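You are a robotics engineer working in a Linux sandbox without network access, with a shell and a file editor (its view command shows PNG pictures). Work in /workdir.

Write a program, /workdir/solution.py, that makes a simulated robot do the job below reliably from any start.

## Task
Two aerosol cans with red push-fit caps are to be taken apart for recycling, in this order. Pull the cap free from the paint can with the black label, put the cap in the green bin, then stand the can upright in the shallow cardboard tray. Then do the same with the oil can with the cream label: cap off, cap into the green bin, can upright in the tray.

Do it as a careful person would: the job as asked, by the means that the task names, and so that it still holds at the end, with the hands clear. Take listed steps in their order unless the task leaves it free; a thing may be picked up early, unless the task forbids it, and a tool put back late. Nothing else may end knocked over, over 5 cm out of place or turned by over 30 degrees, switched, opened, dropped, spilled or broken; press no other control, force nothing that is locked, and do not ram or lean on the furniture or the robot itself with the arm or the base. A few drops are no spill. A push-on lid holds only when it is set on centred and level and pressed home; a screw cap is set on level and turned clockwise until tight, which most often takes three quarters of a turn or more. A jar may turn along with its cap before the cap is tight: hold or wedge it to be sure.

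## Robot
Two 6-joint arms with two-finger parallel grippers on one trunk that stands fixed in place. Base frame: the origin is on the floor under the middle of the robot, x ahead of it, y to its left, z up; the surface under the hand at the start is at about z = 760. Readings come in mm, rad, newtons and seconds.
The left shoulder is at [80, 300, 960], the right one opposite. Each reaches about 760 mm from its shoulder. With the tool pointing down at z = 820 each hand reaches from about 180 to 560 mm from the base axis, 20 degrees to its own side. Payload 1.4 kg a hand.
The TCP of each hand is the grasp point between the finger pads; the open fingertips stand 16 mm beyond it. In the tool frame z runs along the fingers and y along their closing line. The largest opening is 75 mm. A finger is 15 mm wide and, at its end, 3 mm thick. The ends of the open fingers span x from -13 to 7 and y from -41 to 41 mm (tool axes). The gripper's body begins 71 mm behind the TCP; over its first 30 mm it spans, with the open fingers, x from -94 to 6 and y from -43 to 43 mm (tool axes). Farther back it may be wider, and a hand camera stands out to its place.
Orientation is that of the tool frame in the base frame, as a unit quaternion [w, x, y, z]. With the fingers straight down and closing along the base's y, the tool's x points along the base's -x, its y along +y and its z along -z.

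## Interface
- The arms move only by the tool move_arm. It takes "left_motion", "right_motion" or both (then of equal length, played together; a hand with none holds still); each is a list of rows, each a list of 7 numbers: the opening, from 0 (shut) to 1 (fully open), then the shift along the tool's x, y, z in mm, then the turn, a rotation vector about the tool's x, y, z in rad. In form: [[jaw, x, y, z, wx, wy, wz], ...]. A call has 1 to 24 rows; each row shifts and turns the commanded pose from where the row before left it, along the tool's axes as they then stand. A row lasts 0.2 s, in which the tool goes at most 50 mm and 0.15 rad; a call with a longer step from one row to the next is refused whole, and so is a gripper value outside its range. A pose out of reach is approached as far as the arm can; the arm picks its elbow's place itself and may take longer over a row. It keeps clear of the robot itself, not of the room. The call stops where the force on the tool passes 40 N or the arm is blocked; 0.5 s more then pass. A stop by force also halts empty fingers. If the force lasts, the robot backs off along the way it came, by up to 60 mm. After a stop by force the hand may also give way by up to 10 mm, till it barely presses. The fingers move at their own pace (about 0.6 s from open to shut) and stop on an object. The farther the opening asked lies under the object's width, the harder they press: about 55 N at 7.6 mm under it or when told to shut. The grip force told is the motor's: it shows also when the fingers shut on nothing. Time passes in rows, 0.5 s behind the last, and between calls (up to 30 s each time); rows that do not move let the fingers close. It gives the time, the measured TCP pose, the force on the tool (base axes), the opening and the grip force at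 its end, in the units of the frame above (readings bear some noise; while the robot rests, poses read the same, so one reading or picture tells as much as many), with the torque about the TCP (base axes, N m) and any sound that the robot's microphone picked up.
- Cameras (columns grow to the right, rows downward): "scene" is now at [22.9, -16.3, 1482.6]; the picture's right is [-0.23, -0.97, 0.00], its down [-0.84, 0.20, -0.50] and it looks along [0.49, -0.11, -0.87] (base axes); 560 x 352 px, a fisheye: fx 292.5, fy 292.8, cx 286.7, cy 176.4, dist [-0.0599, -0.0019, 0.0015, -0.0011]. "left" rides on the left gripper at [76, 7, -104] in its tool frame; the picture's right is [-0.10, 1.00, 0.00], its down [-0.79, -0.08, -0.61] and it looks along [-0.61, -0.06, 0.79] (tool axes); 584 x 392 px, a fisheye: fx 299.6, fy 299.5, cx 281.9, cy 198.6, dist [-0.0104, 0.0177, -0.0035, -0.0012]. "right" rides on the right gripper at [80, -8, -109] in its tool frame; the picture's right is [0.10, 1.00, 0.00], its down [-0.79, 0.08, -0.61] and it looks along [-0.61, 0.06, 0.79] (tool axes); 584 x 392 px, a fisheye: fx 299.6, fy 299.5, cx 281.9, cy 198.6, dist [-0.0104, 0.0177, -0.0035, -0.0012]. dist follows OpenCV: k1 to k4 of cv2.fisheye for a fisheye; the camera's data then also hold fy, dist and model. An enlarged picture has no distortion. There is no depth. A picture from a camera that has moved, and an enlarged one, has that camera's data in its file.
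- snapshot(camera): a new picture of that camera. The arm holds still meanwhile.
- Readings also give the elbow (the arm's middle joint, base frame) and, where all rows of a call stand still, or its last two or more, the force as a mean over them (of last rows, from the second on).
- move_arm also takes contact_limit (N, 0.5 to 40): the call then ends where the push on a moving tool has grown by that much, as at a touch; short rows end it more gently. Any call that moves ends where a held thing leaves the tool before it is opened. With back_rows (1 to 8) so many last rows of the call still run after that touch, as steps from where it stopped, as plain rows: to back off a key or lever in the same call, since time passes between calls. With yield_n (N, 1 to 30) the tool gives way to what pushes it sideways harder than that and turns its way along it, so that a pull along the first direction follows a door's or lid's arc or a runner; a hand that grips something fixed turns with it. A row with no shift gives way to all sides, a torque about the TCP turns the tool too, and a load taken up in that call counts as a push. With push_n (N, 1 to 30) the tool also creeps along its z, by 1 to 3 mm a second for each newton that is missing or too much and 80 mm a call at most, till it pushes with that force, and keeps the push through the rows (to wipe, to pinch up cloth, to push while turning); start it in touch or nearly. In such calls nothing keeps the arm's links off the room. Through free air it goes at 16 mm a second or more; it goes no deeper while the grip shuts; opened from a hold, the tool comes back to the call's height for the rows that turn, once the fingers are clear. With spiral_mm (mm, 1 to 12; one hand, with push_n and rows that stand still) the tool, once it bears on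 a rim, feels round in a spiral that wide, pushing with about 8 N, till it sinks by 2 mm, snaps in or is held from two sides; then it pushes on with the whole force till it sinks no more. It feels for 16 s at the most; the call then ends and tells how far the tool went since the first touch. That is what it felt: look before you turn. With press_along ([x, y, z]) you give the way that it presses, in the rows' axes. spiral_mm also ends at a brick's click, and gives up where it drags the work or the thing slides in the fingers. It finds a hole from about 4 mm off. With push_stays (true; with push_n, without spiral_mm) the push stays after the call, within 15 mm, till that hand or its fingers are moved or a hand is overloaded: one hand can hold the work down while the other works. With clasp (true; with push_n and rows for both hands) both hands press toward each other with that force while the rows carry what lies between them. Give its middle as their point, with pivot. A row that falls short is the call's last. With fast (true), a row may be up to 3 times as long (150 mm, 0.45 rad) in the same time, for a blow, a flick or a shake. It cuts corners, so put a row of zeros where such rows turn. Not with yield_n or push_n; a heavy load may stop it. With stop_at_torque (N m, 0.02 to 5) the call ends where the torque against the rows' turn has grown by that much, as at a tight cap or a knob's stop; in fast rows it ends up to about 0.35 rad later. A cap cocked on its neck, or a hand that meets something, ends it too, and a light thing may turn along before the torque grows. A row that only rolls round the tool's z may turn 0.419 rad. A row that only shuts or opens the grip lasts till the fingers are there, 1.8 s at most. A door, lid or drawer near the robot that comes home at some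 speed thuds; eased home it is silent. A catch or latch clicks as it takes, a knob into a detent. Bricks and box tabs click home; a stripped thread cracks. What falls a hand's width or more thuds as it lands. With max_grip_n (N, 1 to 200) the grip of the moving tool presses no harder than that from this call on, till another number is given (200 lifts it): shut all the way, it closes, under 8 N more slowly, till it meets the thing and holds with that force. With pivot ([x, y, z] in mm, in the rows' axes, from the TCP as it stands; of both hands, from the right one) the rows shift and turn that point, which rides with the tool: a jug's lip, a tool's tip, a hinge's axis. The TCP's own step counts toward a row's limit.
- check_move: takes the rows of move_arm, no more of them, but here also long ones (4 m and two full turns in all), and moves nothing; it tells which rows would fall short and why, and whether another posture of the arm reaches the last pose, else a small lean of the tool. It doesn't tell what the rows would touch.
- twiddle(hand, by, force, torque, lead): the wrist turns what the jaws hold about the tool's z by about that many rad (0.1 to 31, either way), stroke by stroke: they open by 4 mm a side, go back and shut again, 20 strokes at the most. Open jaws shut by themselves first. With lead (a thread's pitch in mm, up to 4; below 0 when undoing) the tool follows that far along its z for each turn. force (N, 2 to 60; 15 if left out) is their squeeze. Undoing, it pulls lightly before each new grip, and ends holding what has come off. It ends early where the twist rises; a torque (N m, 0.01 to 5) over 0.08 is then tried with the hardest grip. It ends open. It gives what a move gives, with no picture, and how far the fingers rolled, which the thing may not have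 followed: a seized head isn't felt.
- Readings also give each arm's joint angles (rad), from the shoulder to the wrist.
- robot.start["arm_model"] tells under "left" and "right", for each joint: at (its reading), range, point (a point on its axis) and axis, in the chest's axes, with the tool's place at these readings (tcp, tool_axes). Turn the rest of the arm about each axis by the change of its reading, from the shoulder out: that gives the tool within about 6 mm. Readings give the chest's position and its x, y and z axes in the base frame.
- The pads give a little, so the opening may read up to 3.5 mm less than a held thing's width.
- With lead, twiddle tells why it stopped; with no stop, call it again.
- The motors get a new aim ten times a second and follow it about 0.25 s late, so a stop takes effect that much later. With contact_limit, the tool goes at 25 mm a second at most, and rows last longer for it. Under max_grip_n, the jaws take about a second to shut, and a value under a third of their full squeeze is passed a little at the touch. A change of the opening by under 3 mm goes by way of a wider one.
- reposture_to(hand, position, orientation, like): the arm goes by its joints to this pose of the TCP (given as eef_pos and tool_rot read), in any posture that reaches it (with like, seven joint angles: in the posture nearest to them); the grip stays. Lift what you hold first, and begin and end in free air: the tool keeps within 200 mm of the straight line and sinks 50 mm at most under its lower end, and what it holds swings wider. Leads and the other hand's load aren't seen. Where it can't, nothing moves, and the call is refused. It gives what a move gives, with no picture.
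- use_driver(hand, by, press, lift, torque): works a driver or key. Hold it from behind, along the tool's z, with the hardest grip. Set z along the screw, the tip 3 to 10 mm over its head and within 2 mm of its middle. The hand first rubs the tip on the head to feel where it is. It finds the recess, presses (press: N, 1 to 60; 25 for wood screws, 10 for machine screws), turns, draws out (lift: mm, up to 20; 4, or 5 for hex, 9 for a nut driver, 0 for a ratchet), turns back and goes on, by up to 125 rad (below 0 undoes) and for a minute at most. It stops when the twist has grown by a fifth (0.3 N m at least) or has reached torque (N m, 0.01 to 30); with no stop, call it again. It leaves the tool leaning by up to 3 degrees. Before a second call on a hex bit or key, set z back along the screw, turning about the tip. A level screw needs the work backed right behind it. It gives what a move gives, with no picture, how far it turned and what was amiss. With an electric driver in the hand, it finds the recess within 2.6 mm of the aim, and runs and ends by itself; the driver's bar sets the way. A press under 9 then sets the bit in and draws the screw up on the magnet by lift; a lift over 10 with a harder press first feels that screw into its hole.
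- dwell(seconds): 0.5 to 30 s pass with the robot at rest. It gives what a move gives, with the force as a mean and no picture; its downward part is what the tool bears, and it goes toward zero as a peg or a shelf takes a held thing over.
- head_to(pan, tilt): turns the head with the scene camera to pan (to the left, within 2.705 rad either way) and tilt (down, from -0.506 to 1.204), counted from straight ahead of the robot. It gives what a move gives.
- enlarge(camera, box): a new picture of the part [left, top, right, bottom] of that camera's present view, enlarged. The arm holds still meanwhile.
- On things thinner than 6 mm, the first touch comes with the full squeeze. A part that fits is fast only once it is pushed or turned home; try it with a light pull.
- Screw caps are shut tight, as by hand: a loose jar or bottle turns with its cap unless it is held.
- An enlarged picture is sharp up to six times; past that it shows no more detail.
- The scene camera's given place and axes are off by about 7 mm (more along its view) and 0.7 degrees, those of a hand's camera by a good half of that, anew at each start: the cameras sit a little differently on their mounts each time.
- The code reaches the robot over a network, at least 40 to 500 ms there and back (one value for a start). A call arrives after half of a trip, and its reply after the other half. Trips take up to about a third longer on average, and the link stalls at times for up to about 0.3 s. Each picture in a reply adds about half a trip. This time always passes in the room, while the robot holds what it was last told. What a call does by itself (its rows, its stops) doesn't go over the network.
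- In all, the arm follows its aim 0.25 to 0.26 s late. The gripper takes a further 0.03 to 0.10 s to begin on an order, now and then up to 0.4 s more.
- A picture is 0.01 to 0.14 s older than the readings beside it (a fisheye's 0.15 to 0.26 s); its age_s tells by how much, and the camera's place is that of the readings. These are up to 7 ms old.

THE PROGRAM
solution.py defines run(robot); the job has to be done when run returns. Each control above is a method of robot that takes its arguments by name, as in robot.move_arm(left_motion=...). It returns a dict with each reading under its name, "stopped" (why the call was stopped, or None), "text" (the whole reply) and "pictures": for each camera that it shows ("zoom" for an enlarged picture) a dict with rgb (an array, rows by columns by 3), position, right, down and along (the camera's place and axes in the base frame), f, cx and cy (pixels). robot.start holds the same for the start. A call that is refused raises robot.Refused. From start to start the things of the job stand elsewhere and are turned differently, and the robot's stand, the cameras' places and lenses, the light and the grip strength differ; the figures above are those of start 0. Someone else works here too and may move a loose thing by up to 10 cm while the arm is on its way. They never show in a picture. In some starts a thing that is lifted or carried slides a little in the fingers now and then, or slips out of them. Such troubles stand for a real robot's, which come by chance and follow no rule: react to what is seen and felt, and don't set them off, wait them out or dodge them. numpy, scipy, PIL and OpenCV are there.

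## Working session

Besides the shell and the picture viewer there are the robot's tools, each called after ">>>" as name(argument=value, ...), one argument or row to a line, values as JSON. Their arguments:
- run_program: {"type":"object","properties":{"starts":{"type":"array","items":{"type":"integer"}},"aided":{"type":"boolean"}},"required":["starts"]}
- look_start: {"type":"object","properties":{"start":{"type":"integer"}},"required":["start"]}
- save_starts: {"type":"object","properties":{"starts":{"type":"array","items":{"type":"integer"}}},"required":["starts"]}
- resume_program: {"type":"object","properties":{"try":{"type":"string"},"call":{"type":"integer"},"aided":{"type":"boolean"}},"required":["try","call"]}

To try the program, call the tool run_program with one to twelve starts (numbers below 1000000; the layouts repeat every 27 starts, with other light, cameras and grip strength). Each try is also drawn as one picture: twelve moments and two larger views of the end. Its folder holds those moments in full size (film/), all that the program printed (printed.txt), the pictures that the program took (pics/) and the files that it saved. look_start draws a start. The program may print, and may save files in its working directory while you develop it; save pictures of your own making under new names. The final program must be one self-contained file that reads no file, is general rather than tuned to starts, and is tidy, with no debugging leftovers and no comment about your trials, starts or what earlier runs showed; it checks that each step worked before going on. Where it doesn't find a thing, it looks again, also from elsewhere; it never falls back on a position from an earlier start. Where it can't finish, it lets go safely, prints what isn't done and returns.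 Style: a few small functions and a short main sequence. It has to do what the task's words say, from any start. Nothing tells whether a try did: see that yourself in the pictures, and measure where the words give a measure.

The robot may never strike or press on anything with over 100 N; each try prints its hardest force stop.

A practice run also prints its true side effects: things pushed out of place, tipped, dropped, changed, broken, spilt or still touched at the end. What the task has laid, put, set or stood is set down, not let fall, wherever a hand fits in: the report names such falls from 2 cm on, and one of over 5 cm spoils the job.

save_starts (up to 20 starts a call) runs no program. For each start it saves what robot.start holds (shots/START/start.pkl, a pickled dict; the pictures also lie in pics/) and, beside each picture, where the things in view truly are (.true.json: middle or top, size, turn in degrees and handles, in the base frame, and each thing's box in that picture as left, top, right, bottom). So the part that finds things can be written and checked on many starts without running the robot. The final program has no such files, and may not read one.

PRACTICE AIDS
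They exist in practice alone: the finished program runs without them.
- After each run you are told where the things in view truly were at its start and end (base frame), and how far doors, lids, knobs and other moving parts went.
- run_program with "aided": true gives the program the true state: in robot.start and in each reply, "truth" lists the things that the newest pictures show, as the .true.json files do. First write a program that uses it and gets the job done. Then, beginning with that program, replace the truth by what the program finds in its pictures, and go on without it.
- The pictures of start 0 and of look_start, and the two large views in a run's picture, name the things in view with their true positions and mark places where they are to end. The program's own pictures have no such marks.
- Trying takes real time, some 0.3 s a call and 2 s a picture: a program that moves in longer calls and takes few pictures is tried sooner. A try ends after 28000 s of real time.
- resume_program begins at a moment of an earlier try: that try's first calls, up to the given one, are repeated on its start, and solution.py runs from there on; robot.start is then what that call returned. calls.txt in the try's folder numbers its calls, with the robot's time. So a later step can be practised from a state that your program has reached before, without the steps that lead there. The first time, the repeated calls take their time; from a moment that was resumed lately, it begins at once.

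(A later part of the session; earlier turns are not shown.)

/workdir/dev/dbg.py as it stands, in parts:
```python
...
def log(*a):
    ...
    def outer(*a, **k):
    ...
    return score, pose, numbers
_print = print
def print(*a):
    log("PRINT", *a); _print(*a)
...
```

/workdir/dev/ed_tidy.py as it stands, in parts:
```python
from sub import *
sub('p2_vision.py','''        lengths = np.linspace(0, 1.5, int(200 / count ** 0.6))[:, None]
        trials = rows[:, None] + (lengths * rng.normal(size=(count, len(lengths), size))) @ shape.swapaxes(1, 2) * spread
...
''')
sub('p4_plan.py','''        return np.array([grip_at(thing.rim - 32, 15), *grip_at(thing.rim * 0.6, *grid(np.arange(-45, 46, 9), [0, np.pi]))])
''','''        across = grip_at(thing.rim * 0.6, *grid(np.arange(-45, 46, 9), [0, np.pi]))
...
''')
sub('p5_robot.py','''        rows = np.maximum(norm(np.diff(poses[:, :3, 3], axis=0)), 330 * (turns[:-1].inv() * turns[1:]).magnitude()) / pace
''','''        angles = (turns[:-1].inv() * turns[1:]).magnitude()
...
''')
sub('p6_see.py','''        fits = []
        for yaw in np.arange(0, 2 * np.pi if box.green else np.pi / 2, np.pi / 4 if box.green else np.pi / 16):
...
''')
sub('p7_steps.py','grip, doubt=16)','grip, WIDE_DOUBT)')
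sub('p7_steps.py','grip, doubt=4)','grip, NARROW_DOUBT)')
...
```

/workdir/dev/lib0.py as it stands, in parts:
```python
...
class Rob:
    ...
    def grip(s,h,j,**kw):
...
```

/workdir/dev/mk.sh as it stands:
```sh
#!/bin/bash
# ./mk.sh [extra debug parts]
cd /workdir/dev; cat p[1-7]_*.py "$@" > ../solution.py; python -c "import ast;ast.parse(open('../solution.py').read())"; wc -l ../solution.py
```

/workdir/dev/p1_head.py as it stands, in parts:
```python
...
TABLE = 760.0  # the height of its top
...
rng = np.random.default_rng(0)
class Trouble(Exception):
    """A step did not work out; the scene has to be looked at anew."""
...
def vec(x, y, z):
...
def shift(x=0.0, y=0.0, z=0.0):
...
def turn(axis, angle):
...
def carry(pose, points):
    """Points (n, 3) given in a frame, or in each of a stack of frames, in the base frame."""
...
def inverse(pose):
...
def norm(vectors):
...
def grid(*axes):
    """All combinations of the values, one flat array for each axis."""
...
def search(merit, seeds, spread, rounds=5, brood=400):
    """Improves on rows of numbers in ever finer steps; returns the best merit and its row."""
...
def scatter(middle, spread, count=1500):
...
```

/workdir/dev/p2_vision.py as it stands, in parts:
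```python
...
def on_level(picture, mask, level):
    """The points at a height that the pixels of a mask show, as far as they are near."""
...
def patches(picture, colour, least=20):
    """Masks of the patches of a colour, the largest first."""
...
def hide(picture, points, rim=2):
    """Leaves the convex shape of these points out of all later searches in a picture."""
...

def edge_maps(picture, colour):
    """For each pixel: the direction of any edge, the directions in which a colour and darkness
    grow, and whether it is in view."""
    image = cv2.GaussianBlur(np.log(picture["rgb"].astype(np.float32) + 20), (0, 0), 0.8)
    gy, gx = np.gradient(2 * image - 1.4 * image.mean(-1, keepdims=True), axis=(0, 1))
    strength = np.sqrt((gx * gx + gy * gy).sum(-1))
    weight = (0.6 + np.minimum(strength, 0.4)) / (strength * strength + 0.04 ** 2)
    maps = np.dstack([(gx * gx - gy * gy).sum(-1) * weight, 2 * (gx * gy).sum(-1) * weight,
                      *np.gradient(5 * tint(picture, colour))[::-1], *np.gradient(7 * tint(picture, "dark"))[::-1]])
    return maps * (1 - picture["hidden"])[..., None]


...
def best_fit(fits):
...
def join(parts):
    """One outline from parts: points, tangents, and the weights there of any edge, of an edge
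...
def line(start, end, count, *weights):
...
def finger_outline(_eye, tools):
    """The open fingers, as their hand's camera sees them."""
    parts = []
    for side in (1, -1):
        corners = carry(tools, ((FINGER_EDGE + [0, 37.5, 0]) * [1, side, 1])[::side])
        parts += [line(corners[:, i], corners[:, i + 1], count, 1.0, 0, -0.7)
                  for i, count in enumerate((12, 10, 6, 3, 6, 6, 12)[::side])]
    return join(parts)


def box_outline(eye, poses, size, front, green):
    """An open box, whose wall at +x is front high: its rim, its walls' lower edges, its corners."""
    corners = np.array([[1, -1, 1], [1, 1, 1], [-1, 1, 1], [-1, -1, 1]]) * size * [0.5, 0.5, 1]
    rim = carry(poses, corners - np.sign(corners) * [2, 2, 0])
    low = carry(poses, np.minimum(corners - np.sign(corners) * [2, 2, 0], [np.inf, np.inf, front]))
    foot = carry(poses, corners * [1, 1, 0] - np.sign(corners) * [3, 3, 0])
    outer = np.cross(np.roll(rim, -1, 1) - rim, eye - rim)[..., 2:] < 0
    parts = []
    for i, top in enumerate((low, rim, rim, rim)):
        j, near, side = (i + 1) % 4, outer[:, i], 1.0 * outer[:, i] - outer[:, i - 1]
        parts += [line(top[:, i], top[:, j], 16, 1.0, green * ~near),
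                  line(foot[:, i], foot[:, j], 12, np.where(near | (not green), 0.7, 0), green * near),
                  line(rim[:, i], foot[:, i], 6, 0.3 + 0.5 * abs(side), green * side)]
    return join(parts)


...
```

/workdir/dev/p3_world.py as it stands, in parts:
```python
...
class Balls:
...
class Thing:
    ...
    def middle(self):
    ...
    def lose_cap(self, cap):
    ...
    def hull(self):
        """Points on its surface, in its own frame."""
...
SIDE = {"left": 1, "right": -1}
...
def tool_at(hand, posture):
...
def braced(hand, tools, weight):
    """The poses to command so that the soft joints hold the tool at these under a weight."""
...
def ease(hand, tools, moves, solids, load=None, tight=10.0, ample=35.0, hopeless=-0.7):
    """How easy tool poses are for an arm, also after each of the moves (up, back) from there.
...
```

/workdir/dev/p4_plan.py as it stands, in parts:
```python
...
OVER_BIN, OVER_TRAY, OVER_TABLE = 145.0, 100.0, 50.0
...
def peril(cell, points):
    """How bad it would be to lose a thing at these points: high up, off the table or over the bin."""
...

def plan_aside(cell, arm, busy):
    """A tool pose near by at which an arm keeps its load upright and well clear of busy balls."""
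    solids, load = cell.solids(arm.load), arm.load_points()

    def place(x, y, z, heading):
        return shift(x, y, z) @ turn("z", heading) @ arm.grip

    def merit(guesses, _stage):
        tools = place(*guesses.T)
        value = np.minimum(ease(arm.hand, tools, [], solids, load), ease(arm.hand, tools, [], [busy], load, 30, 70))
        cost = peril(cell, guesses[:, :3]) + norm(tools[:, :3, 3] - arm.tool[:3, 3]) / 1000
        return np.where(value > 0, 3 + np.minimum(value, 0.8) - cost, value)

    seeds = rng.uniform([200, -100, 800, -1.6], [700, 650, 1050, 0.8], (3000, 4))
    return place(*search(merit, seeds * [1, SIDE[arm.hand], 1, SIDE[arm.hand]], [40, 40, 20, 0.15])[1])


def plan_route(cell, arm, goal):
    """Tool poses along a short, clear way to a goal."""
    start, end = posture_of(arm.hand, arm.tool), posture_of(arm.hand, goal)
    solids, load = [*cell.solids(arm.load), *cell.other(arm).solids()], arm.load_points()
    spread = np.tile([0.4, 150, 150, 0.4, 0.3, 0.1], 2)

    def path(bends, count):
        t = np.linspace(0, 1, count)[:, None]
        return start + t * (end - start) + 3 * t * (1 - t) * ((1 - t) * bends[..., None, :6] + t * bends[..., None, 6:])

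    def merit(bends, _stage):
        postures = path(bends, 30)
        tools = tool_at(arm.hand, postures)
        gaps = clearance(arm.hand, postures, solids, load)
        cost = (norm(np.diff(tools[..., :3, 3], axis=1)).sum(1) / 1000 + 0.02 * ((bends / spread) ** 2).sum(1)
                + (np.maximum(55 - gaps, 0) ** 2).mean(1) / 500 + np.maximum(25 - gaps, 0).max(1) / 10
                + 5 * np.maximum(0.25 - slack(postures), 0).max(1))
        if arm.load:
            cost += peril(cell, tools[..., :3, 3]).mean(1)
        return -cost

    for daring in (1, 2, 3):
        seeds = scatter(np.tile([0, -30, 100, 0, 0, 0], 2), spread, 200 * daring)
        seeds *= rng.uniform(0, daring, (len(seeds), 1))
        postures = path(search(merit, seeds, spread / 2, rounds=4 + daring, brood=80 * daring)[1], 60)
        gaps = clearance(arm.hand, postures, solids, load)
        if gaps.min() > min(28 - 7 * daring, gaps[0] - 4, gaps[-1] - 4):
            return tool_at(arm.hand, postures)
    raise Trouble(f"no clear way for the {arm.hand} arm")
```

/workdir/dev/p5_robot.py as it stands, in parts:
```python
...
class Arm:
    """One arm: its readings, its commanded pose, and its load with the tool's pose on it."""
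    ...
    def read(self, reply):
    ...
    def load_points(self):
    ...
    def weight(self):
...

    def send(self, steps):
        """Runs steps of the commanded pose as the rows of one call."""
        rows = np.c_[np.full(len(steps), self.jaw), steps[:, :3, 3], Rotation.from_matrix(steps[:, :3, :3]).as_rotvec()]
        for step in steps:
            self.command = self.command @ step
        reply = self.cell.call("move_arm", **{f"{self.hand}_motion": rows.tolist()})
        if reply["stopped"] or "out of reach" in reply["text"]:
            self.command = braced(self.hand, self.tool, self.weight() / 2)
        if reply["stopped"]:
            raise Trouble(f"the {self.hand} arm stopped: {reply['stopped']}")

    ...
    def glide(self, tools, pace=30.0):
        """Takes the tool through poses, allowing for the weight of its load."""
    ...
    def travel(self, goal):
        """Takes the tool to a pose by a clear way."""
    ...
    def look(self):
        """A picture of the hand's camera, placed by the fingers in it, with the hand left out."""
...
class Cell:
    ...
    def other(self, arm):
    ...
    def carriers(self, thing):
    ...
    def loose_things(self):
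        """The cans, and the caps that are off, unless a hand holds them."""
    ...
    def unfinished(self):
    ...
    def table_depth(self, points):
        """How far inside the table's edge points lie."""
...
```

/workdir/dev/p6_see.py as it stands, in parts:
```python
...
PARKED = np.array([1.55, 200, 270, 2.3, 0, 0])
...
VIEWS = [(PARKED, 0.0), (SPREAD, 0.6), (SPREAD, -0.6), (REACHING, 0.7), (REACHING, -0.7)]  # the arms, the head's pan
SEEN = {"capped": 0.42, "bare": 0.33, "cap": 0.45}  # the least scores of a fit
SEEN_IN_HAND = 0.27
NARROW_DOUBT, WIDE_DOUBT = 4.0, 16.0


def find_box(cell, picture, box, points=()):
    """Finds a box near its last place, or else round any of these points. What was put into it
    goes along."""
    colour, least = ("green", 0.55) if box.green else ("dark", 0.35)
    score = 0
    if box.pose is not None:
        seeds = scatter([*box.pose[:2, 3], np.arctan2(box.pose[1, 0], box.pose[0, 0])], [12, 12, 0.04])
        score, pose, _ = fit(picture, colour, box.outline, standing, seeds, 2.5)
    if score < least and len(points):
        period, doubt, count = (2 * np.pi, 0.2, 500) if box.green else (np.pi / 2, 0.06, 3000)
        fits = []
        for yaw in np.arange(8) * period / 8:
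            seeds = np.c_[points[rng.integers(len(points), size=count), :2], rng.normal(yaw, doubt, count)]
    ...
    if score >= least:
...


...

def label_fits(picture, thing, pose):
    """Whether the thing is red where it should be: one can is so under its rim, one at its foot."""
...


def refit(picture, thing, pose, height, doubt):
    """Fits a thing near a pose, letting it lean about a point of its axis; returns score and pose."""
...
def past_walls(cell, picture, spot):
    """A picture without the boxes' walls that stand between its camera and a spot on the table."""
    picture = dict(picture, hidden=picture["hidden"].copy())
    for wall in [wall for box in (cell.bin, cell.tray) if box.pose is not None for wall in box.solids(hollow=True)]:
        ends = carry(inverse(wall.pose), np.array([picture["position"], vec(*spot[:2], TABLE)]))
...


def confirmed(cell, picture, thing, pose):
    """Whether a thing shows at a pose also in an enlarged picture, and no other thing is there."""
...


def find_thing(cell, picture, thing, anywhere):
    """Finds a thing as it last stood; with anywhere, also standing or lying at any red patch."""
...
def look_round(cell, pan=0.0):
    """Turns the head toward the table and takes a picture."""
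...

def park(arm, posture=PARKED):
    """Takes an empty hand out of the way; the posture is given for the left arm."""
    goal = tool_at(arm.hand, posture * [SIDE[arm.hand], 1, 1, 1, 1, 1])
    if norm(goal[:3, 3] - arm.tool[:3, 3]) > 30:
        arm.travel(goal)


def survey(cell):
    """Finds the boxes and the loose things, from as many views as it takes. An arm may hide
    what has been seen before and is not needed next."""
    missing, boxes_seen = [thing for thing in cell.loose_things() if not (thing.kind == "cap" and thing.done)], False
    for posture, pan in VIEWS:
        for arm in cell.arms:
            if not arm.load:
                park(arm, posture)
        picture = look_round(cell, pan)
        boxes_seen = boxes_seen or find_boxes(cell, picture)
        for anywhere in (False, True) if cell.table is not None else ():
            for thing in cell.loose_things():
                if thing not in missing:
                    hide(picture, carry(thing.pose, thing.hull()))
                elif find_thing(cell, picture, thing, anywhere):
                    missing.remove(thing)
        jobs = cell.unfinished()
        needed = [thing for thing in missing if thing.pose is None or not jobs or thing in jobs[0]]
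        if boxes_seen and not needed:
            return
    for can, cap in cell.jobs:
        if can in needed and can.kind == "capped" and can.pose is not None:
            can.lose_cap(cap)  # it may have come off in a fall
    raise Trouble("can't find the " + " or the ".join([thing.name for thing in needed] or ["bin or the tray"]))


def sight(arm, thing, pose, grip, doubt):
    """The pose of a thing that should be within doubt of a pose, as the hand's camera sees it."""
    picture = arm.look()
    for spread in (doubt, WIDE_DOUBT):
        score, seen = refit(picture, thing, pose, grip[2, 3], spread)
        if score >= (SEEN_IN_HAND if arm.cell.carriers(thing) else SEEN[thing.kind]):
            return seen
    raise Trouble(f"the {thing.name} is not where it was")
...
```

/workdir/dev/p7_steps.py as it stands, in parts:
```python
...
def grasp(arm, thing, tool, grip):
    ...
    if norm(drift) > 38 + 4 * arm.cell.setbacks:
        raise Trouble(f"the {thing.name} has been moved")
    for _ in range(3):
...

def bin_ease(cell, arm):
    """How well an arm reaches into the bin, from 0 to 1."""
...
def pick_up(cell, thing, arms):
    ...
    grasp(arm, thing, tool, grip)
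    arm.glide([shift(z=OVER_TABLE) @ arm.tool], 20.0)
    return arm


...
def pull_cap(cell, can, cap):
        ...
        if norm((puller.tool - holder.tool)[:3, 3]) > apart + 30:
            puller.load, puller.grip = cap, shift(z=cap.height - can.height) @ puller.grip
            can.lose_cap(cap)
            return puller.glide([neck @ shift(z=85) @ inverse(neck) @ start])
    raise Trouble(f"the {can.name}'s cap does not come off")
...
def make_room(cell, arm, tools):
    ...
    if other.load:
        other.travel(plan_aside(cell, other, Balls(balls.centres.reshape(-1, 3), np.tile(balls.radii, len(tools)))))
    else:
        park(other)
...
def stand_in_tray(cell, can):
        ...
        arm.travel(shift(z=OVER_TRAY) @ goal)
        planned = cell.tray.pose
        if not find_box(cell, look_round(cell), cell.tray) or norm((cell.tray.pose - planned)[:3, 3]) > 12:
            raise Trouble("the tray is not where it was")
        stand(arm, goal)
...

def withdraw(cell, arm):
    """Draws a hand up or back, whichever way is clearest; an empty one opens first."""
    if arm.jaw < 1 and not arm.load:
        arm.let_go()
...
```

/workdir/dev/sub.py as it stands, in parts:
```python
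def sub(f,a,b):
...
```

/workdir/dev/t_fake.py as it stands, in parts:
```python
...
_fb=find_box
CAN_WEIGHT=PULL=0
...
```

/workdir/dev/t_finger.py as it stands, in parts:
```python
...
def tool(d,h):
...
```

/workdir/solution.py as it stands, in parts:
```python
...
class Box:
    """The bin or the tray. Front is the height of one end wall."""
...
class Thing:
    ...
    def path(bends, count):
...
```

```bash
cd /workdir/dev && mkdir -p bak27 && cp p[1-7]*.py bak27/ && cat sub.py && cat > ed28.py <<'E'
from sub import *
# --- the tray's outline
sub('p2_vision.py','''    """An open box, whose wall at +x is front high: its rim, its walls' lower edges, its corners."""
''','''    """An open box, whose wall at +x is front high: its rim, its walls' lower edges, its corners.
    It is green, or else its walls are darker than its floor and the table."""
''')
sub('p2_vision.py','''    parts = []
    for i, top in enumerate((low, rim, rim, rim)):
        j, near, side = (i + 1) % 4, outer[:, i], 1.0 * outer[:, i] - outer[:, i - 1]
        parts += [line(top[:, i], top[:, j], 16, 1.0, green * ~near),
                  line(foot[:, i], foot[:, j], 12, np.where(near | (not green), 0.7, 0), green * near),
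                  line(rim[:, i], foot[:, i], 6, 0.3 + 0.5 * abs(side), green * side)]
''','''    parts, dark = [], 0.0 if green else 0.5
    for i, top in enumerate((low, rim, rim, rim)):
        j, near, side = (i + 1) % 4, outer[:, i], 1.0 * outer[:, i] - outer[:, i - 1]
        inward = np.where(near, -dark, dark)
        parts += [line(top[:, i], top[:, j], 16, 1.0, green * ~near, inward),
                  line(foot[:, i], foot[:, j], 12, np.where(near | (not green), 0.7, 0), green * near, -inward),
                  line(rim[:, i], foot[:, i], 6, 0.3 + 0.5 * abs(side), green * side, dark * side)]
''')
sub('p2_vision.py','''def edge_maps(''','''def without(picture, solids):
    """A copy of a picture with some blocks left out."""
    picture = dict(picture, hidden=picture["hidden"].copy())
    for solid in solids:
        hide(picture, carry(solid.pose, vec(*grid(*np.outer(solid.half, [-1, 0, 1]), [0, solid.height]))), rim=1)
    return picture


def edge_maps(''')
s=open('p6_see.py').read()
a=s.index('def find_box('); b=s.index('def label_fits(')
s=s[:a]+'''def find_table(cell, picture):
    """Finds the table's edge, once."""
    brown = patches(picture, "brown", 5000)
    if cell.table is None and brown:
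        cell.table = ConvexHull(on_level(picture, brown[0], TABLE)[:, :2]).equations
    return cell.table is not None


def box_seeds(cell, picture, box):
    """Sets of places and yaws at which to seek a box: round the green patches, or all over the table."""
    if box.green:
        points = [on_level(picture, patch, TABLE + 70) for patch in patches(picture, "green", 300)[:2]]
        points, depth, period, doubt, count = np.vstack([np.zeros((0, 3)), *points]), 0, 2 * np.pi, 0.2, 500
    else:
        points = vec(*grid(np.arange(0, 1200, 6), np.arange(-900, 900, 6)), TABLE)
        depth, period, doubt, count = 120, np.pi / 2, 0.06, 3000
    points = points[cell.table_depth(points) > depth]
    return [np.c_[points[rng.integers(len(points), size=count), :2], rng.normal(yaw, doubt, count)]
            for yaw in np.arange(8) * period / 8 if len(points)]


def find_box(cell, picture, box, anywhere):
    """Finds a box at or near its last place, or else anywhere. What was put into it goes along."""
    colour, least = ("green", 0.55) if box.green else ("dark", 0.27)
    if box is cell.tray and cell.bin.pose is not None:
        picture = without(picture, cell.bin.solids(hollow=False))
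    seek, score = partial(fit, picture, colour, box.outline, standing), 0
    if box.pose is not None:
        last = [*box.pose[:2, 3], np.arctan2(box.pose[1, 0], box.pose[0, 0])]
        same, moved = seek(scatter(last, [12, 12, 0.04]), 2.5), seek(scatter(last, [60, 60, 0.15], 6000), 3)
        score, pose, _ = moved if moved[0] > max(same[0], least) + 0.05 else same
    if score < least and anywhere:
        score, pose, _ = best_fit([(0, None, None), *[seek(seeds, 4) for seeds in box_seeds(cell, picture, box)]])
    if score >= least:
        for thing in cell.loose_things():
            if thing.done and box.depth(thing.middle()) > 0:
                thing.pose = shift(*(pose - box.pose)[:3, 3]) @ thing.pose
        box.pose = pose
    return score >= least


'''+s[b:]
a=s.index('    picture = dict(picture, hidden=picture["hidden"].copy())\n    for wall'); b=s.index('def confirmed(')
s=s[:a]+'''    ends = np.array([picture["position"], vec(*spot[:2], TABLE)])
    walls = [wall for box in (cell.bin, cell.tray) if box.pose is not None for wall in box.solids(hollow=True)]
    return without(picture, [wall for wall in walls if carry(inverse(wall.pose), ends)[:, np.argmin(wall.half)].prod() < 0])


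'''+s[b:]
a=s.index('def park('); b=s.index('def sight(')
s=s[:a]+'''def park(arm, posture=PARKED):
    """Takes a hand out of the way, to a posture that is given for the left arm. With a load it
    goes only as far toward there as is safe for that."""
    goal = tool_at(arm.hand, posture * [SIDE[arm.hand], 1, 1, 1, 1, 1])
    if arm.load:
        goal = plan_aside(arm.cell, arm, arm.cell.other(arm).solids(), goal)
    if norm(goal[:3, 3] - arm.tool[:3, 3]) > 30:
        arm.travel(goal)


def find_all(cell, picture, missing):
    """Seeks the missing boxes and things in a picture, and strikes out those that it finds."""
    clear_view = not any(arm.load for arm in cell.arms)
    for box in (cell.bin, cell.tray):
        if box in missing and find_box(cell, picture, box, anywhere=clear_view):
            missing.remove(box)
    for anywhere in (False, True):
        for thing in cell.loose_things():
            if thing not in missing:
                hide(picture, carry(thing.pose, thing.hull()))
            elif find_thing(cell, picture, thing, anywhere):
                missing.remove(thing)


def survey(cell):
    """Finds the boxes and the loose things, from as many views as it takes. An arm may hide
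    what has been seen before and is not to be picked up next."""
    boxes = [cell.bin, cell.tray]
    missing = boxes + [thing for thing in cell.loose_things() if not (thing.kind == "cap" and thing.done)]
    for posture, pan in VIEWS:
        for arm in cell.arms:
            if not arm.load or (posture is not PARKED and arm.load is not cell.other(arm).load):
                park(arm, posture)
        picture = look_round(cell, pan)
        if find_table(cell, picture):
            find_all(cell, picture, missing)
        due = (cell.unfinished() or [cell.loose_things()])[0]
        needed = [thing for thing in missing if thing.pose is None or thing in due]
        if not needed and not any(box in missing for box in boxes):
            return
    for can, cap in cell.jobs:
        if can in needed and can.kind == "capped" and can.pose is not None:
            can.lose_cap(cap)  # it may have come off in a fall
    if needed:
        raise Trouble("can't find the " + " or the ".join(thing.name for thing in needed))


'''+s[b:]
open('p6_see.py','w').write(s)
sub('p6_see.py','''SEEN_IN_HAND = 0.27
''','')
sub('p6_see.py','''    picture = arm.look()
    for spread in (doubt, WIDE_DOUBT):
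        score, seen = refit(picture, thing, pose, grip[2, 3], spread)
        if score >= (SEEN_IN_HAND if arm.cell.carriers(thing) else SEEN[thing.kind]):
''','''    picture, least = arm.look(), SEEN[thing.kind] * (0.82 if arm.cell.carriers(thing) else 1)
    for spread in (doubt, WIDE_DOUBT):
        score, seen = refit(picture, thing, pose, grip[2, 3], spread)
        if score >= least:
''')
# --- standing aside
s=open('p4_plan.py').read()
a=s.index('def plan_aside('); b=s.index('def plan_route(')
s=s[:a]+'''def plan_aside(cell, arm, busy, near):
    """A tool pose near another at which an arm keeps its load upright and well clear of busy solids."""
    solids, load = cell.solids(arm.load), arm.load_points()

    def place(x, y, z, heading):
        return shift(x, y, z) @ turn("z", heading) @ arm.grip

    def merit(guesses, _stage):
        tools = place(*guesses.T)
        value = np.minimum(ease(arm.hand, tools, [], solids, load), ease(arm.hand, tools, [], busy, load, 30, 70))
        cost = peril(cell, guesses[:, :3]) + norm(tools[:, :3, 3] - near[:3, 3]) / 1000
        return np.where(value > 0, 4 + np.minimum(value, 0.8) - cost, value)

    seeds = rng.uniform([200, -100, 800, -1.6], [700, 650, 1050, 0.8], (3000, 4))
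    value, numbers = search(merit, seeds * [1, SIDE[arm.hand], 1, SIDE[arm.hand]], [40, 40, 20, 0.15])
    if value <= 0:
        raise Trouble(f"no room for the {arm.hand} arm to wait")
    return place(*numbers)


'''+s[b:]
open('p4_plan.py','w').write(s)
sub('p7_steps.py','''        other.travel(plan_aside(cell, other, Balls(balls.centres.reshape(-1, 3), np.tile(balls.radii, len(tools)))))
''','''        busy = Balls(balls.centres.reshape(-1, 3), np.tile(balls.radii, len(tools)))
        other.travel(plan_aside(cell, other, [busy], other.tool))
''')
sub('p7_steps.py','''        planned = cell.tray.pose
        if not find_box(cell, look_round(cell), cell.tray) or norm((cell.tray.pose - planned)[:3, 3]) > 12:
''','''        planned, seen = cell.tray.pose, find_box(cell, look_round(cell), cell.tray, anywhere=False)
        if not seen or norm((cell.tray.pose - planned)[:3, 3]) > 12:
''')
sub('p7_steps.py','has been moved','is not where it seemed to be')
# --- the weight check
sub('p5_robot.py','''    def send(self, steps):''','''    def bears_can(self):
        """Whether the hand droops under its command as it does under a can's weight."""
        due = braced(self.hand, self.tool, CAN_WEIGHT) - self.tool
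        return (self.command - self.tool)[2, 2] > 0.4 * due[2, 2]

    def keep_cap(self, cap):
        """Notes that of the can that it held by the cap the hand now has the cap alone."""
        can = self.load
        self.load, self.grip = cap, shift(z=cap.height - can.height) @ self.grip
        can.lose_cap(cap)

    def send(self, steps):''')
sub('p7_steps.py','''            puller.load, puller.grip = cap, shift(z=cap.height - can.height) @ puller.grip
            can.lose_cap(cap)
''','''            puller.keep_cap(cap)
''')
sub('p7_steps.py','''def bin_ease(''','''def weigh(cell, arm):
    """Checks that a can which one hand holds by its cap does hang from that."""
    for can, cap in cell.jobs:
        if cell.carriers(can) == [arm] and arm.grip[2, 3] > can.rim and not arm.bears_can():
            arm.keep_cap(cap)
            raise Trouble(f"the {can.name} has parted from its cap")


def bin_ease(''')
sub('p7_steps.py','''    arm.glide([shift(z=OVER_TABLE) @ arm.tool], 20.0)
''','''    arm.glide([shift(z=OVER_TABLE) @ arm.tool], 20.0)
    weigh(cell, arm)
''')
sub('p7_steps.py','''            withdraw(cell, arm)
''','''            withdraw(cell, arm)
            weigh(cell, arm)
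''')
E
python ed28.py && ./mk.sh && awk 'length>120{print FILENAME":"FNR": "$0}' p[1-7]*.py; python unused.py | grep -v "name _"; cat t_fake.py; cat x_drop.py; cat mkd.sh
```

```text
def sub(f,a,b):
    s=open(f).read(); assert s.count(a)>=1,(f,a); open(f,'w').write(s.replace(a,b))
def between(f,a,b,new):
    s=open(f).read(); i=s.index(a); j=s.index(b,i) if b else len(s); open(f,'w').write(s[:i]+new+s[j:])
1470 ../solution.py
p6_see.py:77:     return without(picture, [wall for wall in walls if carry(inverse(wall.pose), ends)[:, np.argmin(wall.half)].prod() < 0])
long fit 29
long round_outline 31
long plan_meeting 25
long plan_route 29
unused def __init__
unused def __init__
147 functions
import glob,sys,time,pickle,json
exec(''.join(open(f).read() for f in sorted(glob.glob('p[1-7]_*.py'))))
np.set_printoptions(precision=2,suppress=True,linewidth=200)
def layout(s):
    th={}
    for c in('scene','left','right'): th.update({t['name']:t for t in json.load(open(f'../shots/{s}/pics/000_{c}.true.json'))['things']})
    d=pickle.load(open(f'../shots/{s}/start.pkl','rb')); p=dict(d['pictures']['scene']); p['position']=np.array(p['position']); p['hidden']=np.zeros(p['rgb'].shape[:2],np.float32)
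    return d,p,th
class Fake:
    class Refused(Exception): pass
    def __init__(s,d):
        s.start=d; s.T={h:make_pose(np.array(d[h+'_eef_pos']),Rotation.from_quat(np.roll(d[h+'_tool_rot'],-1)).as_matrix()) for h in SIDE}; s.o={h:75 for h in SIDE}; s.n=0; s.worst=9
    def reply(s):
        r=dict(stopped=None,text='')
        for h in SIDE: r.update({h+'_eef_pos':s.T[h][:3,3].copy(),h+'_tool_rot':np.roll(Rotation.from_matrix(s.T[h][:3,:3]).as_quat(),1),h+'_opening':s.o[h]})
        return r
    def dwell(s,**k): return s.reply()
    def move_arm(s,**k):
        for h in SIDE:
            rows=k.get(h+'_motion',[]); assert len(rows)<=24
            for r in rows:
                assert norm(np.array(r[1:4]))<=50 and norm(np.array(r[4:]))<=.15,r
                s.T[h]=s.T[h]@make_pose(np.array(r[1:4]),Rotation.from_rotvec(r[4:]).as_matrix()); s.o[h]=75 if r[0] else 65; s.n+=1
                s.worst=min(s.worst,slack(posture_of(h,s.T[h])))
        return s.reply()
def desc(arm,T): c=posture_of(arm.hand,T); return f"{arm.hand[0]}{np.degrees(np.arcsin(-T[2,2])):.0f}".replace('  ',' ')
def survey(cell):
    for a in cell.arms: park(a)
    if cell.table is None:
        b,t=TH.get('parts bin'),TH['small cardboard tray']
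        tb=on_level(P,patches(P,'brown')[0],TABLE); cell.table=ConvexHull(tb[:,:2]).equations
        find_box(cell,P,cell.bin,on_level(P,patches(P,'green')[0],TABLE+70)); cell.tray.pose=standing(*t['centre'][:2],np.radians(t['yaw']))
        if b: OUT.append(f"yaw {(np.degrees(np.arctan2(*cell.bin.pose[1::-1,0]))-b['yaw'])%360:.0f}")
        for (can,_),n in zip(cell.jobs,('spray can','penetrating oil can')): can.pose=standing(*TH[n]['centre'][:2])
sight=lambda arm,thing,pose,grip,doubt:pose
sight_bin=lambda cell,arm:np.eye(4)
def sight_cap(cell,arm,cap): return standing(*cap.middle()[:2])
look_round=lambda *a:P
_fb=find_box
CAN_WEIGHT=PULL=0
def find_box(c,p,box,pts=()): return _fb(c,p,box,pts) if len(pts) else True
def set_down(arm,goal): arm.glide([goal]); arm.let_go()
def wrap(name,f):
    g=globals()[name]
    def h(*a,**k):
        r=g(*a,**k); OUT.append(f(r,*a)); assert len(OUT)<32,OUT; return r
    globals()[name]=h
wrap('pick_up',lambda r,c,t,a:f"|pick {desc(r,r.tool)}")
wrap('grasp',lambda r,a,t,tool,g:f"m{a.hand[0]}{np.degrees(np.arcsin(-g[2,2])):.0f}/z{t.pose[2,3]:.0f}/t{np.degrees(np.arccos(t.pose[2,2])):.0f}/td{a.cell.table_depth(t.pose[:3,3]):.0f}" if t.pose[2,3]>800 else '')
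wrap('put_in_bin',lambda r,c,a,g:f"bin {desc(a,g)} x{(inverse(c.bin.pose)@g)[0,3]:.0f} sl{slack(posture_of(a.hand,g)):.1f}")
wrap('relay',lambda r,c,a,t:'RELAY')
wrap('stand',lambda r,a,g:f"stand {desc(a,g)} sl{slack(posture_of(a.hand,g)):.1f} in{min(a.cell.tray.depth(c.middle()) if c.kind=='bare' else 999 for c,_ in a.cell.jobs):.0f}")
_pr=plan_route
def plan_route(cell,arm,goal):
    try: r=_pr(cell,arm,goal)
    except Trouble:
        c=posture_of(arm.hand,arm.tool); OUT.append(f"[{desc(arm,arm.tool)} {c} {[int(clearance(arm.hand,c,[k])) for k in [*cell.solids(arm.load),*cell.other(arm).solids()]]} goal {clearance(arm.hand,posture_of(arm.hand,goal),cell.other(arm).solids()):.0f}]"); raise
    pass; g=clearance(arm.hand,posture_of(arm.hand,r),[*cell.solids(arm.load),*cell.other(arm).solids()],arm.load_points())
    if g[5:-5].min()<18: OUT.append(f'(gap {g[5:-5].min():.0f})')
    return r
if __name__=='__main__':
  for s in map(int,sys.argv[1:]):
    d,P,TH=layout(s); OUT=[]; f=Fake(d); t0=time.time(); _p=print
    print=lambda t:OUT.append('!'+str(t)[:40].replace('Both caps are in the bin and both cans s','ok'))
    try: run(f)
    except AssertionError: OUT.append('LOOP')
    print=_p
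    print(s,f'{time.time()-t0:.0f}s rows {f.n} worst {f.worst:.2f}',*OUT,flush=True)


SCEN = TABLE_OF_SCENARIOS
SIG = SIGNATURES
_travel, _n = Arm.travel, [0]
class Over(BaseException): pass
def _dropping(self, goal):
    sig = np.r_[self.cell.robot.start["left_eef_pos"], self.cell.robot.start["right_eef_pos"]]
    kind, k, frac, tilt, heading = SCEN[min(SCEN, key=lambda s: norm(np.array(SIG[s]) - sig))]
    if self.load and self.load.kind == kind:
        _n[0] += 1
        if _n[0] == k:
            route = plan_route(self.cell, self, goal)
            if frac: self.glide(route[1:int(frac * 60)])
            axis = np.array([-np.sin(np.radians(heading)), np.cos(np.radians(heading)), 0])
            if tilt: self.glide([make_pose(self.tool[:3, 3], Rotation.from_rotvec(axis * np.radians(tilt)).as_matrix() @ self.tool[:3, :3])])
            log("DROP", self.load.name, self.load.pose[:3, 3])
            self.cell.robot.move_arm(**{self.hand + "_motion": [[1, 0, 0, 0, 0, 0, 0]] * 5 + [[1, 0, 0, -20, 0, 0, 0]] * 2 + [[0, 0, 0, 0, 0, 0, 0]]})
            self.cell.call("dwell", seconds=0.5)
    return _travel(self, goal)
Arm.travel = _dropping
_recycle = recycle
def recycle(cell, can, cap):
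    if can is cell.jobs[1][0]: raise Exception("first can done")
    return _recycle(cell, can, cap)
python - "$1" "$2" <<'P'
import sys,pickle
sc=eval(sys.argv[2]); sig={}
for s in sc:
    d=pickle.load(open(f'../shots/{s}/start.pkl','rb')); sig[s]=[float(v) for v in (*d['left_eef_pos'],*d['right_eef_pos'])]
print(sig)
open('/tmp/x.py','w').write(open(sys.argv[1]).read().replace('TABLE_OF_SCENARIOS',repr(sc)).replace('SIGNATURES',repr(sig)))
P
./mk.sh dbg.py /tmp/x.py
```

```bash
cd /workdir/dev && python - <<'E'
from sub import *
sub('p6_see.py','''    return without(picture, [wall for wall in walls if carry(inverse(wall.pose), ends)[:, np.argmin(wall.half)].prod() < 0])
''','''    between = [wall for wall in walls if carry(inverse(wall.pose), ends)[:, np.argmin(wall.half)].prod() < 0]
    return without(picture, between)
''')
sub('t_fake.py',"find_box(cell,P,cell.bin,on_level(P,patches(P,'green')[0],TABLE+70))","_fb(cell,P,cell.bin,True)")
sub('t_fake.py',"def find_box(c,p,box,pts=()): return _fb(c,p,box,pts) if len(pts) else True","def find_box(*a,**k): return True\ndef weigh(*a): pass")
E
./mk.sh; cat > t_first.py <<'E'
import sys,json; sys.path.insert(0,'/workdir')
from vw import *
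import solution as S, time
class C(S.Cell):
    def __init__(s):
        s.arms=[]; s.bin=S.Box("green bin",(235,150,125),65,4,True); s.tray=S.Box("tray",(385,385,72),72,7,False); s.jobs=[]; s.table=None
sc=[]; _f=S.fit
def fit(*a):
    r=_f(*a); sc.append(r); return r
S.fit=fit
seen=set(); items=[]
for d in sorted(glob.glob('/workdir/runs/0[12]*/log.pkl'))[::-1]:
    r=d.split('/')[3]
    if int(r[:3])>=12 and r[3:] not in seen: seen.add(r[3:]); items.append(r)
items+=[d.split('/')[3] for d in sorted(glob.glob('/workdir/runs/027*'))]
for r in items[int(sys.argv[1])::2]:
    if r.startswith('027'):
        f=sorted(glob.glob(f'/workdir/runs/{r}/pics/*_scene.png'))[1]; j=json.load(open(f[:-3]+'json'))
        p={k:np.array(v) if isinstance(v,list) else v for k,v in j.items()}; p['rgb']=cv2.imread(f)[:,:,::-1].copy(); p['hidden']=np.zeros(p['rgb'].shape[:2],np.float32); old=None
    else:
        p=pickle.load(open(f'/workdir/runs/{r}/log.pkl','rb'))[0]; p['rgb']=cv2.imdecode(p['jpg'],1); sh=p['rgb'].shape[:2]
        fs=[f for f in p['fits'] if f['name'].startswith('tray')]
        if not fs: continue
        old=max(fs,key=lambda f:f['score']); p['hidden']=np.unpackbits(old['hidden'])[:sh[0]*sh[1]].reshape(sh).astype(np.float32)
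    c=C(); S.find_table(c,p); a=S.find_box(c,p,c.bin,True); sc.clear(); b=S.find_box(c,p,c.tray,True); best=S.best_fit(sc)
    riv=max([x[0] for x in sc if np.hypot(*(x[2][:2]-best[2][:2]))>30] or [0])
    print(r[3:],int(a),int(b),f"{best[0]:.2f} riv {riv:.2f}", f"old {old['score']:.2f} d {np.hypot(*(old['numbers'][:2]-best[2][:2])):.0f}" if old else best[2][:2].round(),flush=True)
E
head -c 600 ../runs/027_start1080/pics/011_scene.json; echo; export OMP_NUM_THREADS=1 OPENBLAS_NUM_THREADS=1; time (python t_first.py 0 > f0.txt & python t_first.py 1 > f1.txt; wait); cat f0.txt f1.txt | sort -k4,4 | awk '{printf "%s | ", $0} NR%2==0{print ""}'
```

```text
1471 ../solution.py
{"position": [34.5, 0.1, 1493.5], "right": [0.0006, -1.0, 0.0], "down": [-0.7842, -0.0004, -0.6205], "along": [0.6205, 0.0004, -0.7842], "f": 292.5, "cx": 286.7, "cy": 176.4, "fy": 292.8, "dist": [-0.0599, -0.0019, 0.0015, -0.0011], "model": "fisheye", "age_s": 0.234}
_start1091 1 1 0.30 riv 0.16 [735.   9.] | _start1083 1 1 0.37 riv 0.11 [ 814. -154.] | 
_start1087 1 1 0.37 riv 0.20 [627. 514.] | _start6 1 1 0.37 riv 0.11 old 0.45 d 2 | 
_start1088 1 1 0.38 riv 0.15 [ 792. -388.] | _start19 1 1 0.38 riv 0.17 old 0.38 d 2 | 
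_start564 1 1 0.39 riv 0.21 old 0.46 d 3 | _start546 1 1 0.40 riv 0.16 old 0.47 d 4 | 
_start10 1 1 0.41 riv 0.13 old 0.47 d 1 | _start8 1 1 0.41 riv 0.14 old 0.52 d 3 | 
_start1080 1 1 0.42 riv 0.17 [791. -76.] | _start24 1 1 0.42 riv 0.21 old 0.52 d 2 | 
_start562 1 1 0.42 riv 0.16 old 0.55 d 1 | _start1090 1 1 0.43 riv 0.13 [714. -26.] | 
_start4 1 1 0.43 riv 0.13 old 0.52 d 1 | _start7 1 1 0.43 riv 0.15 old 0.53 d 2 | 
_start1085 1 1 0.44 riv 0.18 [ 769. -183.] | _start1089 1 1 0.44 riv 0.13 [760. -78.] | 
_start22 1 1 0.44 riv 0.15 old 0.53 d 2 | _start5 1 1 0.44 riv 0.17 old 0.54 d 2 | 
_start542 1 1 0.44 riv 0.18 old 0.50 d 4 | _start566 1 1 0.44 riv 0.11 old 0.57 d 1 | 
_start1092 1 1 0.45 riv 0.14 [737. 182.] | _start26 1 1 0.45 riv 0.12 old 0.57 d 1 | 
_start560 1 1 0.45 riv 0.18 old 0.47 d 1 | _start9 1 1 0.45 riv 0.12 old 0.53 d 2 | 
_start0 1 1 0.46 riv 0.17 old 0.52 d 1 | _start18 1 1 0.46 riv 0.18 old 0.45 d 1 | 
_start21 1 1 0.46 riv 0.23 old 0.48 d 2 | _start3 1 1 0.46 riv 0.13 old 0.57 d 1 | 
_start11 1 1 0.47 riv 0.12 old 0.59 d 2 | _start13 1 1 0.47 riv 0.15 old 0.59 d 1 | 
_start558 1 1 0.47 riv 0.18 old 0.47 d 1 | _start1093 1 1 0.48 riv 0.16 [ 809. -160.] | 
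_start2 1 1 0.48 riv 0.16 old 0.54 d 2 | _start25 1 1 0.48 riv 0.16 old 0.53 d 3 | 
_start565 1 1 0.48 riv 0.15 old 0.54 d 2 | _start12 1 1 0.50 riv 0.12 old 0.55 d 2 | 
_start15 1 1 0.50 riv 0.17 old 0.53 d 2 | _start20 1 1 0.50 riv 0.16 old 0.52 d 1 | 
_start554 1 1 0.51 riv 0.15 old 0.61 d 2 | _start563 1 1 0.51 riv 0.18 old 0.62 d 0 | 
_start1084 1 1 0.52 riv 0.09 [734. 105.] | _start17 1 1 0.52 riv 0.17 old 0.64 d 0 | 
_start23 1 1 0.54 riv 0.17 old 0.64 d 1 | _start1095 1 1 0.56 riv 0.11 [707. -14.] | 
_start16 1 1 0.56 riv 0.16 old 0.62 d 1 | _start14 1 1 0.59 riv 0.16 old 0.69 d 1 | 
_start1 1 1 0.60 riv 0.17 old 0.60 d 1 | _start541 1 1 0.60 riv 0.16 old 0.61 d 0 | 
_start556 1 1 0.60 riv 0.15 old 0.65 d 1 | 
real	2m15.702s
user	4m8.561s
sys	0m13.355s
```

```bash
cd /workdir/dev && python - <<'E'
from sub import *
sub('p6_see.py','("dark", 0.27)','("dark", 0.24)')
sub('p6_see.py','least) + 0.05','least) + 0.06')
E
./mk.sh; export OMP_NUM_THREADS=1 OPENBLAS_NUM_THREADS=1; (python t_fake.py $(seq 0 2 26) > g0.txt 2>&1 & python t_fake.py $(seq 1 2 25) > g1.txt 2>&1; wait); cat g0.txt g1.txt | sed -E 's/\|pick[^!(]*//g' | sort -n | tr '\n' ';'
```

```text
1471 ../solution.py
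Still running in the background as job /tmp/bash_jobs.1000/ed16d75bd57d (pid 7502).
```

```bash
cat /tmp/bash_jobs.1000/ed16d75bd57d/stdout | cut -c1-2500; cd /workdir/dev; grep -c '!ok' g0.txt g1.txt; grep -h -o '![^|]*' g0.txt g1.txt | sort | uniq -c; cat dbg.py | grep -n "_name in"
```

```text
1471 ../solution.py
0 41s rows 1032 worst 0.32 yaw 270  !ok;1 45s rows 1177 worst 0.29 yaw 270  !ok;2 44s rows 1167 worst 0.36 yaw 270  !ok;3 41s rows 1019 worst 0.08  !ok;4 41s rows 1025 worst 0.44 yaw 271  !ok;5 42s rows 982 worst 0.02  !ok;6 43s rows 1185 worst 0.38 yaw 271  !ok;7 41s rows 989 worst 0.53 yaw 270  !ok;8 41s rows 987 worst 0.15 yaw 269  !ok;9 40s rows 1034 worst 0.27 yaw 269  !ok;10 41s rows 961 worst 0.21 yaw 270  !ok;11 41s rows 1036 worst 0.35 yaw 270  !ok;12 41s rows 1022 worst 0.41 yaw 270  !ok;13 40s rows 1058 worst 0.03 yaw 271  !ok;14 45s rows 1194 worst 0.27 yaw 271  !ok;15 42s rows 965 worst 0.26 yaw 271  !ok;16 45s rows 1206 worst 0.06 yaw 270  !ok;17 40s rows 983 worst 0.44 yaw 270  !ok;18 44s rows 1012 worst 0.43 yaw 270  !ok;19 41s rows 1045 worst 0.29 yaw 269  !ok;20 41s rows 1057 worst 0.30 yaw 269  !ok;21 42s rows 990 worst 0.47 yaw 89  !ok;22 38s rows 1029 worst 0.18 yaw 91  !ok;23 43s rows 1019 worst 0.35 yaw 270  !ok;24 45s rows 1120 worst 0.22 yaw 270  !ok;25 37s rows 1043 worst 0.17 yaw 271  !ok;26 42s rows 1003 worst 0.02 yaw 271  !ok;
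g0.txt:14
g1.txt:13
     27 !ok
20:for _name in "survey grasp pull_cap hand_over set_down put_aside put_in_bin stand withdraw".split(): _wrap(_name)
```

```bash
cd /workdir/dev && python - <<'E'
from sub import *
sub('dbg.py','_print = print\n','''_bears = Arm.bears_can
def _logged_bears(self):
    due = braced(self.hand, self.tool, CAN_WEIGHT) - self.tool
    log("  WEIGH", f"{(self.command - self.tool)[2, 2] / due[2, 2]:.2f}", f"due {due[2, 2]:.3f}")
    return _bears(self)
Arm.bears_can = _logged_bears
_print = print
''')
E
./mk.sh dbg.py
```

```text
1559 ../solution.py
```

>>> run_program(
  starts=[1088,1091,1087],
  aided=true,
)

```text
start 1088: the program ran to its end; ended at 427 s after 185 calls; force stops 0; side effects: none; picture: runs/028_start1088/film.png
truly, at the start (base frame, mm): spray can middle [308.0, -563.0, 849.0], turned -50.0 degrees; lid middle [308.0, -563.0, 933.0], turned -50.0 degrees; bin green top [369.0, -222.0, 764.0], turned 18.0 degrees; small cardboard tray middle [777.0, -393.0, 796.0], turned 87.0 degrees; penetrating oil can middle [458.0, 12.0, 841.0], turned -121.0 degrees; lid middle [458.0, 12.0, 913.0], turned -121.0 degrees; parts bin middle [369.0, -222.0, 822.0], turned 18.0 degrees
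truly, at the end (base frame, mm): spray can middle [640.0, -424.0, 853.0], turned -96.0 degrees; lid middle [319.0, -170.0, 790.0], turned -20.0 degrees; bin green top [369.0, -222.0, 764.0], turned 18.0 degrees; small cardboard tray middle [777.0, -393.0, 796.0], turned 87.0 degrees; penetrating oil can middle [683.0, -290.0, 845.0], turned -167.0 degrees; lid middle [350.0, -276.0, 787.0], turned -128.0 degrees
Both caps are in the bin and both cans stand in the tray.

start 1091: the program ran to its end; ended at 506 s after 198 calls; force stops 0; side effects: none; picture: runs/028_start1091/film.png
truly, at the start (base frame, mm): spray can middle [364.0, -223.0, 849.0], turned 25.0 degrees; lid middle [364.0, -223.0, 933.0], turned 25.0 degrees; bin green top [390.0, 133.0, 764.0], turned 9.0 degrees; small cardboard tray middle [754.0, 19.0, 796.0], turned 73.0 degrees; penetrating oil can middle [501.0, 397.0, 841.0], turned 19.0 degrees; lid middle [501.0, 397.0, 913.0], turned 19.0 degrees; parts bin middle [390.0, 133.0, 822.0], turned 9.0 degrees
truly, at the end (base frame, mm): spray can middle [616.0, -57.0, 853.0], turned 33.0 degrees; lid middle [347.0, 203.0, 790.0], turned 10.0 degrees; bin green top [390.0, 133.0, 764.0], turned 9.0 degrees; small cardboard tray middle [754.0, 19.0, 796.0], turned 73.0 degrees; penetrating oil can middle [670.0, 163.0, 845.0], turned -10.0 degrees; lid middle [357.0, 117.0, 787.0], turned 4.0 degrees
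the tray is not where it was
Both caps are in the bin and both cans stand in the tray.

start 1087: the program ran to its end; ended at 559 s after 214 calls; force stops 0; side effects: none; picture: runs/028_start1087/film.png
truly, at the start (base frame, mm): spray can middle [680.0, 139.0, 849.0], turned -73.0 degrees; lid middle [680.0, 139.0, 933.0], turned -73.0 degrees; bin green top [400.0, 307.0, 764.0], turned 45.0 degrees; small cardboard tray middle [656.0, 536.0, 796.0], turned -57.0 degrees; penetrating oil can middle [206.0, 566.0, 841.0], turned -3.0 degrees; lid middle [206.0, 566.0, 913.0], turned -3.0 degrees; parts bin middle [400.0, 307.0, 822.0], turned 45.0 degrees
truly, at the end (base frame, mm): spray can middle [618.0, 611.0, 853.0], turned 11.0 degrees; lid middle [427.0, 234.0, 790.0], turned 2.0 degrees; small cardboard tray middle [656.0, 536.0, 796.0], turned -57.0 degrees; penetrating oil can middle [620.0, 394.0, 845.0], turned -63.0 degrees; lid middle [364.0, 293.0, 787.0], turned 18.0 degrees
the paint can is not where it seemed to be
the tray is not where it was
Both caps are in the bin and both cans stand in the tray.
```

>>> resume_program(
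  try="027_start1088",
  call=24,
  aided=true,
)

```text
start 1088: the program ran to its end; ended at 479 s after 188 calls; force stops 0; side effects: none; picture: runs/029_start1088/film.png
truly, at the start (base frame, mm): spray can middle [308.0, -563.0, 849.0], turned -50.0 degrees; lid middle [308.0, -563.0, 933.0], turned -50.0 degrees; bin green top [369.0, -222.0, 764.0], turned 18.0 degrees; small cardboard tray middle [777.0, -393.0, 796.0], turned 87.0 degrees; penetrating oil can middle [458.0, 12.0, 841.0], turned -121.0 degrees; lid middle [458.0, 12.0, 913.0], turned -121.0 degrees; parts bin middle [369.0, -222.0, 822.0], turned 18.0 degrees
truly, at the end (base frame, mm): spray can middle [676.0, -388.0, 853.0], turned -65.0 degrees; lid middle [358.0, -295.0, 790.0], turned 23.0 degrees; bin green top [369.0, -222.0, 764.0], turned 18.0 degrees; small cardboard tray middle [777.0, -393.0, 796.0], turned 87.0 degrees; penetrating oil can middle [650.0, -510.0, 845.0], turned -172.0 degrees; lid middle [334.0, -197.0, 787.0], turned -116.0 degrees
the paint can is not where it seemed to be
the paint can is not where it was
the paint can has parted from its cap
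Both caps are in the bin and both cans stand in the tray.
```

```bash
cd /workdir/runs; for r in 028_start1091 028_start1087; do grep -E "scene tray|scene green|PRINT|WEIGH|green bin" $r/out.txt | awk '!s[$2" "$3" "$4" "$5" "$6]++' | cut -c1-120 | grep -v " 0\.[01][0-9] \["; echo; done
```

```text
  23.4   fit 0 scene green bin/ 0.47 [387.9  90.9   8.2]
  23.4   fit 0 scene tray/ 0.30 [734.3   9.1 -15.1]
  23.4   fit 0 scene tray/ 0.29 [737.6   6.5  72.1]
  23.4   fit 0 scene tray/ 0.31 [736.8   8.9  73.6]
  60.3   WEIGH 1.04 due 0.078
 114.0   fit 7 right green bin/ 0.61 [-5.9 46.  10.5 -0.6  2.7  0. ]
 214.8   fit 11 scene tray/ 0.35 [742.2  15.2  73.2]
 257.3   fit 12 scene green bin/ 0.70 [385.6 142.2  98.5]
 257.3   fit 12 scene tray/ 0.30 [740.6  18.1  74.4]
 289.2   WEIGH 0.87 due 0.097
 344.9   fit 19 left green bin/ 0.80 [-4.9 18.2 10.1 -1.9  1.8 -1.1]
 439.9   fit 23 scene tray/ 0.31 [748.9  13.1  72.6]
 439.9 PRINT the tray is not where it was
 449.0   fit 24 scene green bin/ 0.72 [387.5 126.1  99. ]
 449.0   fit 24 scene tray/ 0.31 [749.7  12.8  72.6]
 459.1   fit 26 scene tray/ 0.31 [749.5  13.   72.6]
 502.0   fit 27 scene green bin/ 0.71 [387.5 126.3  99. ]
 502.0   fit 27 scene tray/ 0.27 [747.9  10.1  72.4]
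 502.0   fit 27 scene tray/ 0.28 [743.2   2.6  73.7]
 502.0 PRINT Both caps are in the bin and both cans stand in the tray.

  23.9   fit 0 scene green bin/ 0.72 [383.2 301.3 -43.4]
  23.9   fit 0 scene tray/ 0.35 [634.5 517.8  31.2]
  23.9   fit 0 scene tray/ 0.36 [628.1 514.4  32.8]
  45.0 PRINT the paint can is not where it seemed to be
  63.2   fit 4 scene green bin/ 0.71 [382.6 300.4 -44.1]
  63.2   fit 4 scene tray/ 0.36 [626.7 513.   33.2]
  95.9   WEIGH 1.07 due 0.115
 142.7   fit 11 left green bin/ 1.00 [17.7  4.4  5.9 -2.3 -1.4 -1.7]
 239.9   fit 15 scene tray/ 0.30 [643.6 518.3  34.3]
 278.2   fit 16 scene green bin/ 0.72 [400.5 305.  -44.1]
 278.2   fit 16 scene tray/ 0.34 [644.4 516.8  33.1]
 332.2   WEIGH 0.96 due 0.046
 390.5   fit 28 left green bin/ 1.02 [-0.4 -0.4  6.  -2.2 -0.9 -1.1]
 492.0   fit 32 scene tray/ 0.26 [648.  534.7  34. ]
 492.0 PRINT the tray is not where it was
 501.5   fit 33 scene green bin/ 0.76 [400.5 305.3 -44.4]
 501.5   fit 33 scene tray/ 0.25 [646.4 537.5  34.5]
 513.5   fit 35 scene tray/ 0.26 [646.8 540.3  34.4]
 513.5   fit 35 scene tray/ 0.25 [643.8 543.1  31.4]
 553.8   fit 36 scene green bin/ 0.73 [400.5 303.6 -44.2]
 553.8   fit 36 scene tray/ 0.33 [647.1 520.3  33.5]
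 553.8   fit 36 scene tray/ 0.34 [644.9 516.8  33. ]
 553.8 PRINT Both caps are in the bin and both cans stand in the tray.
```

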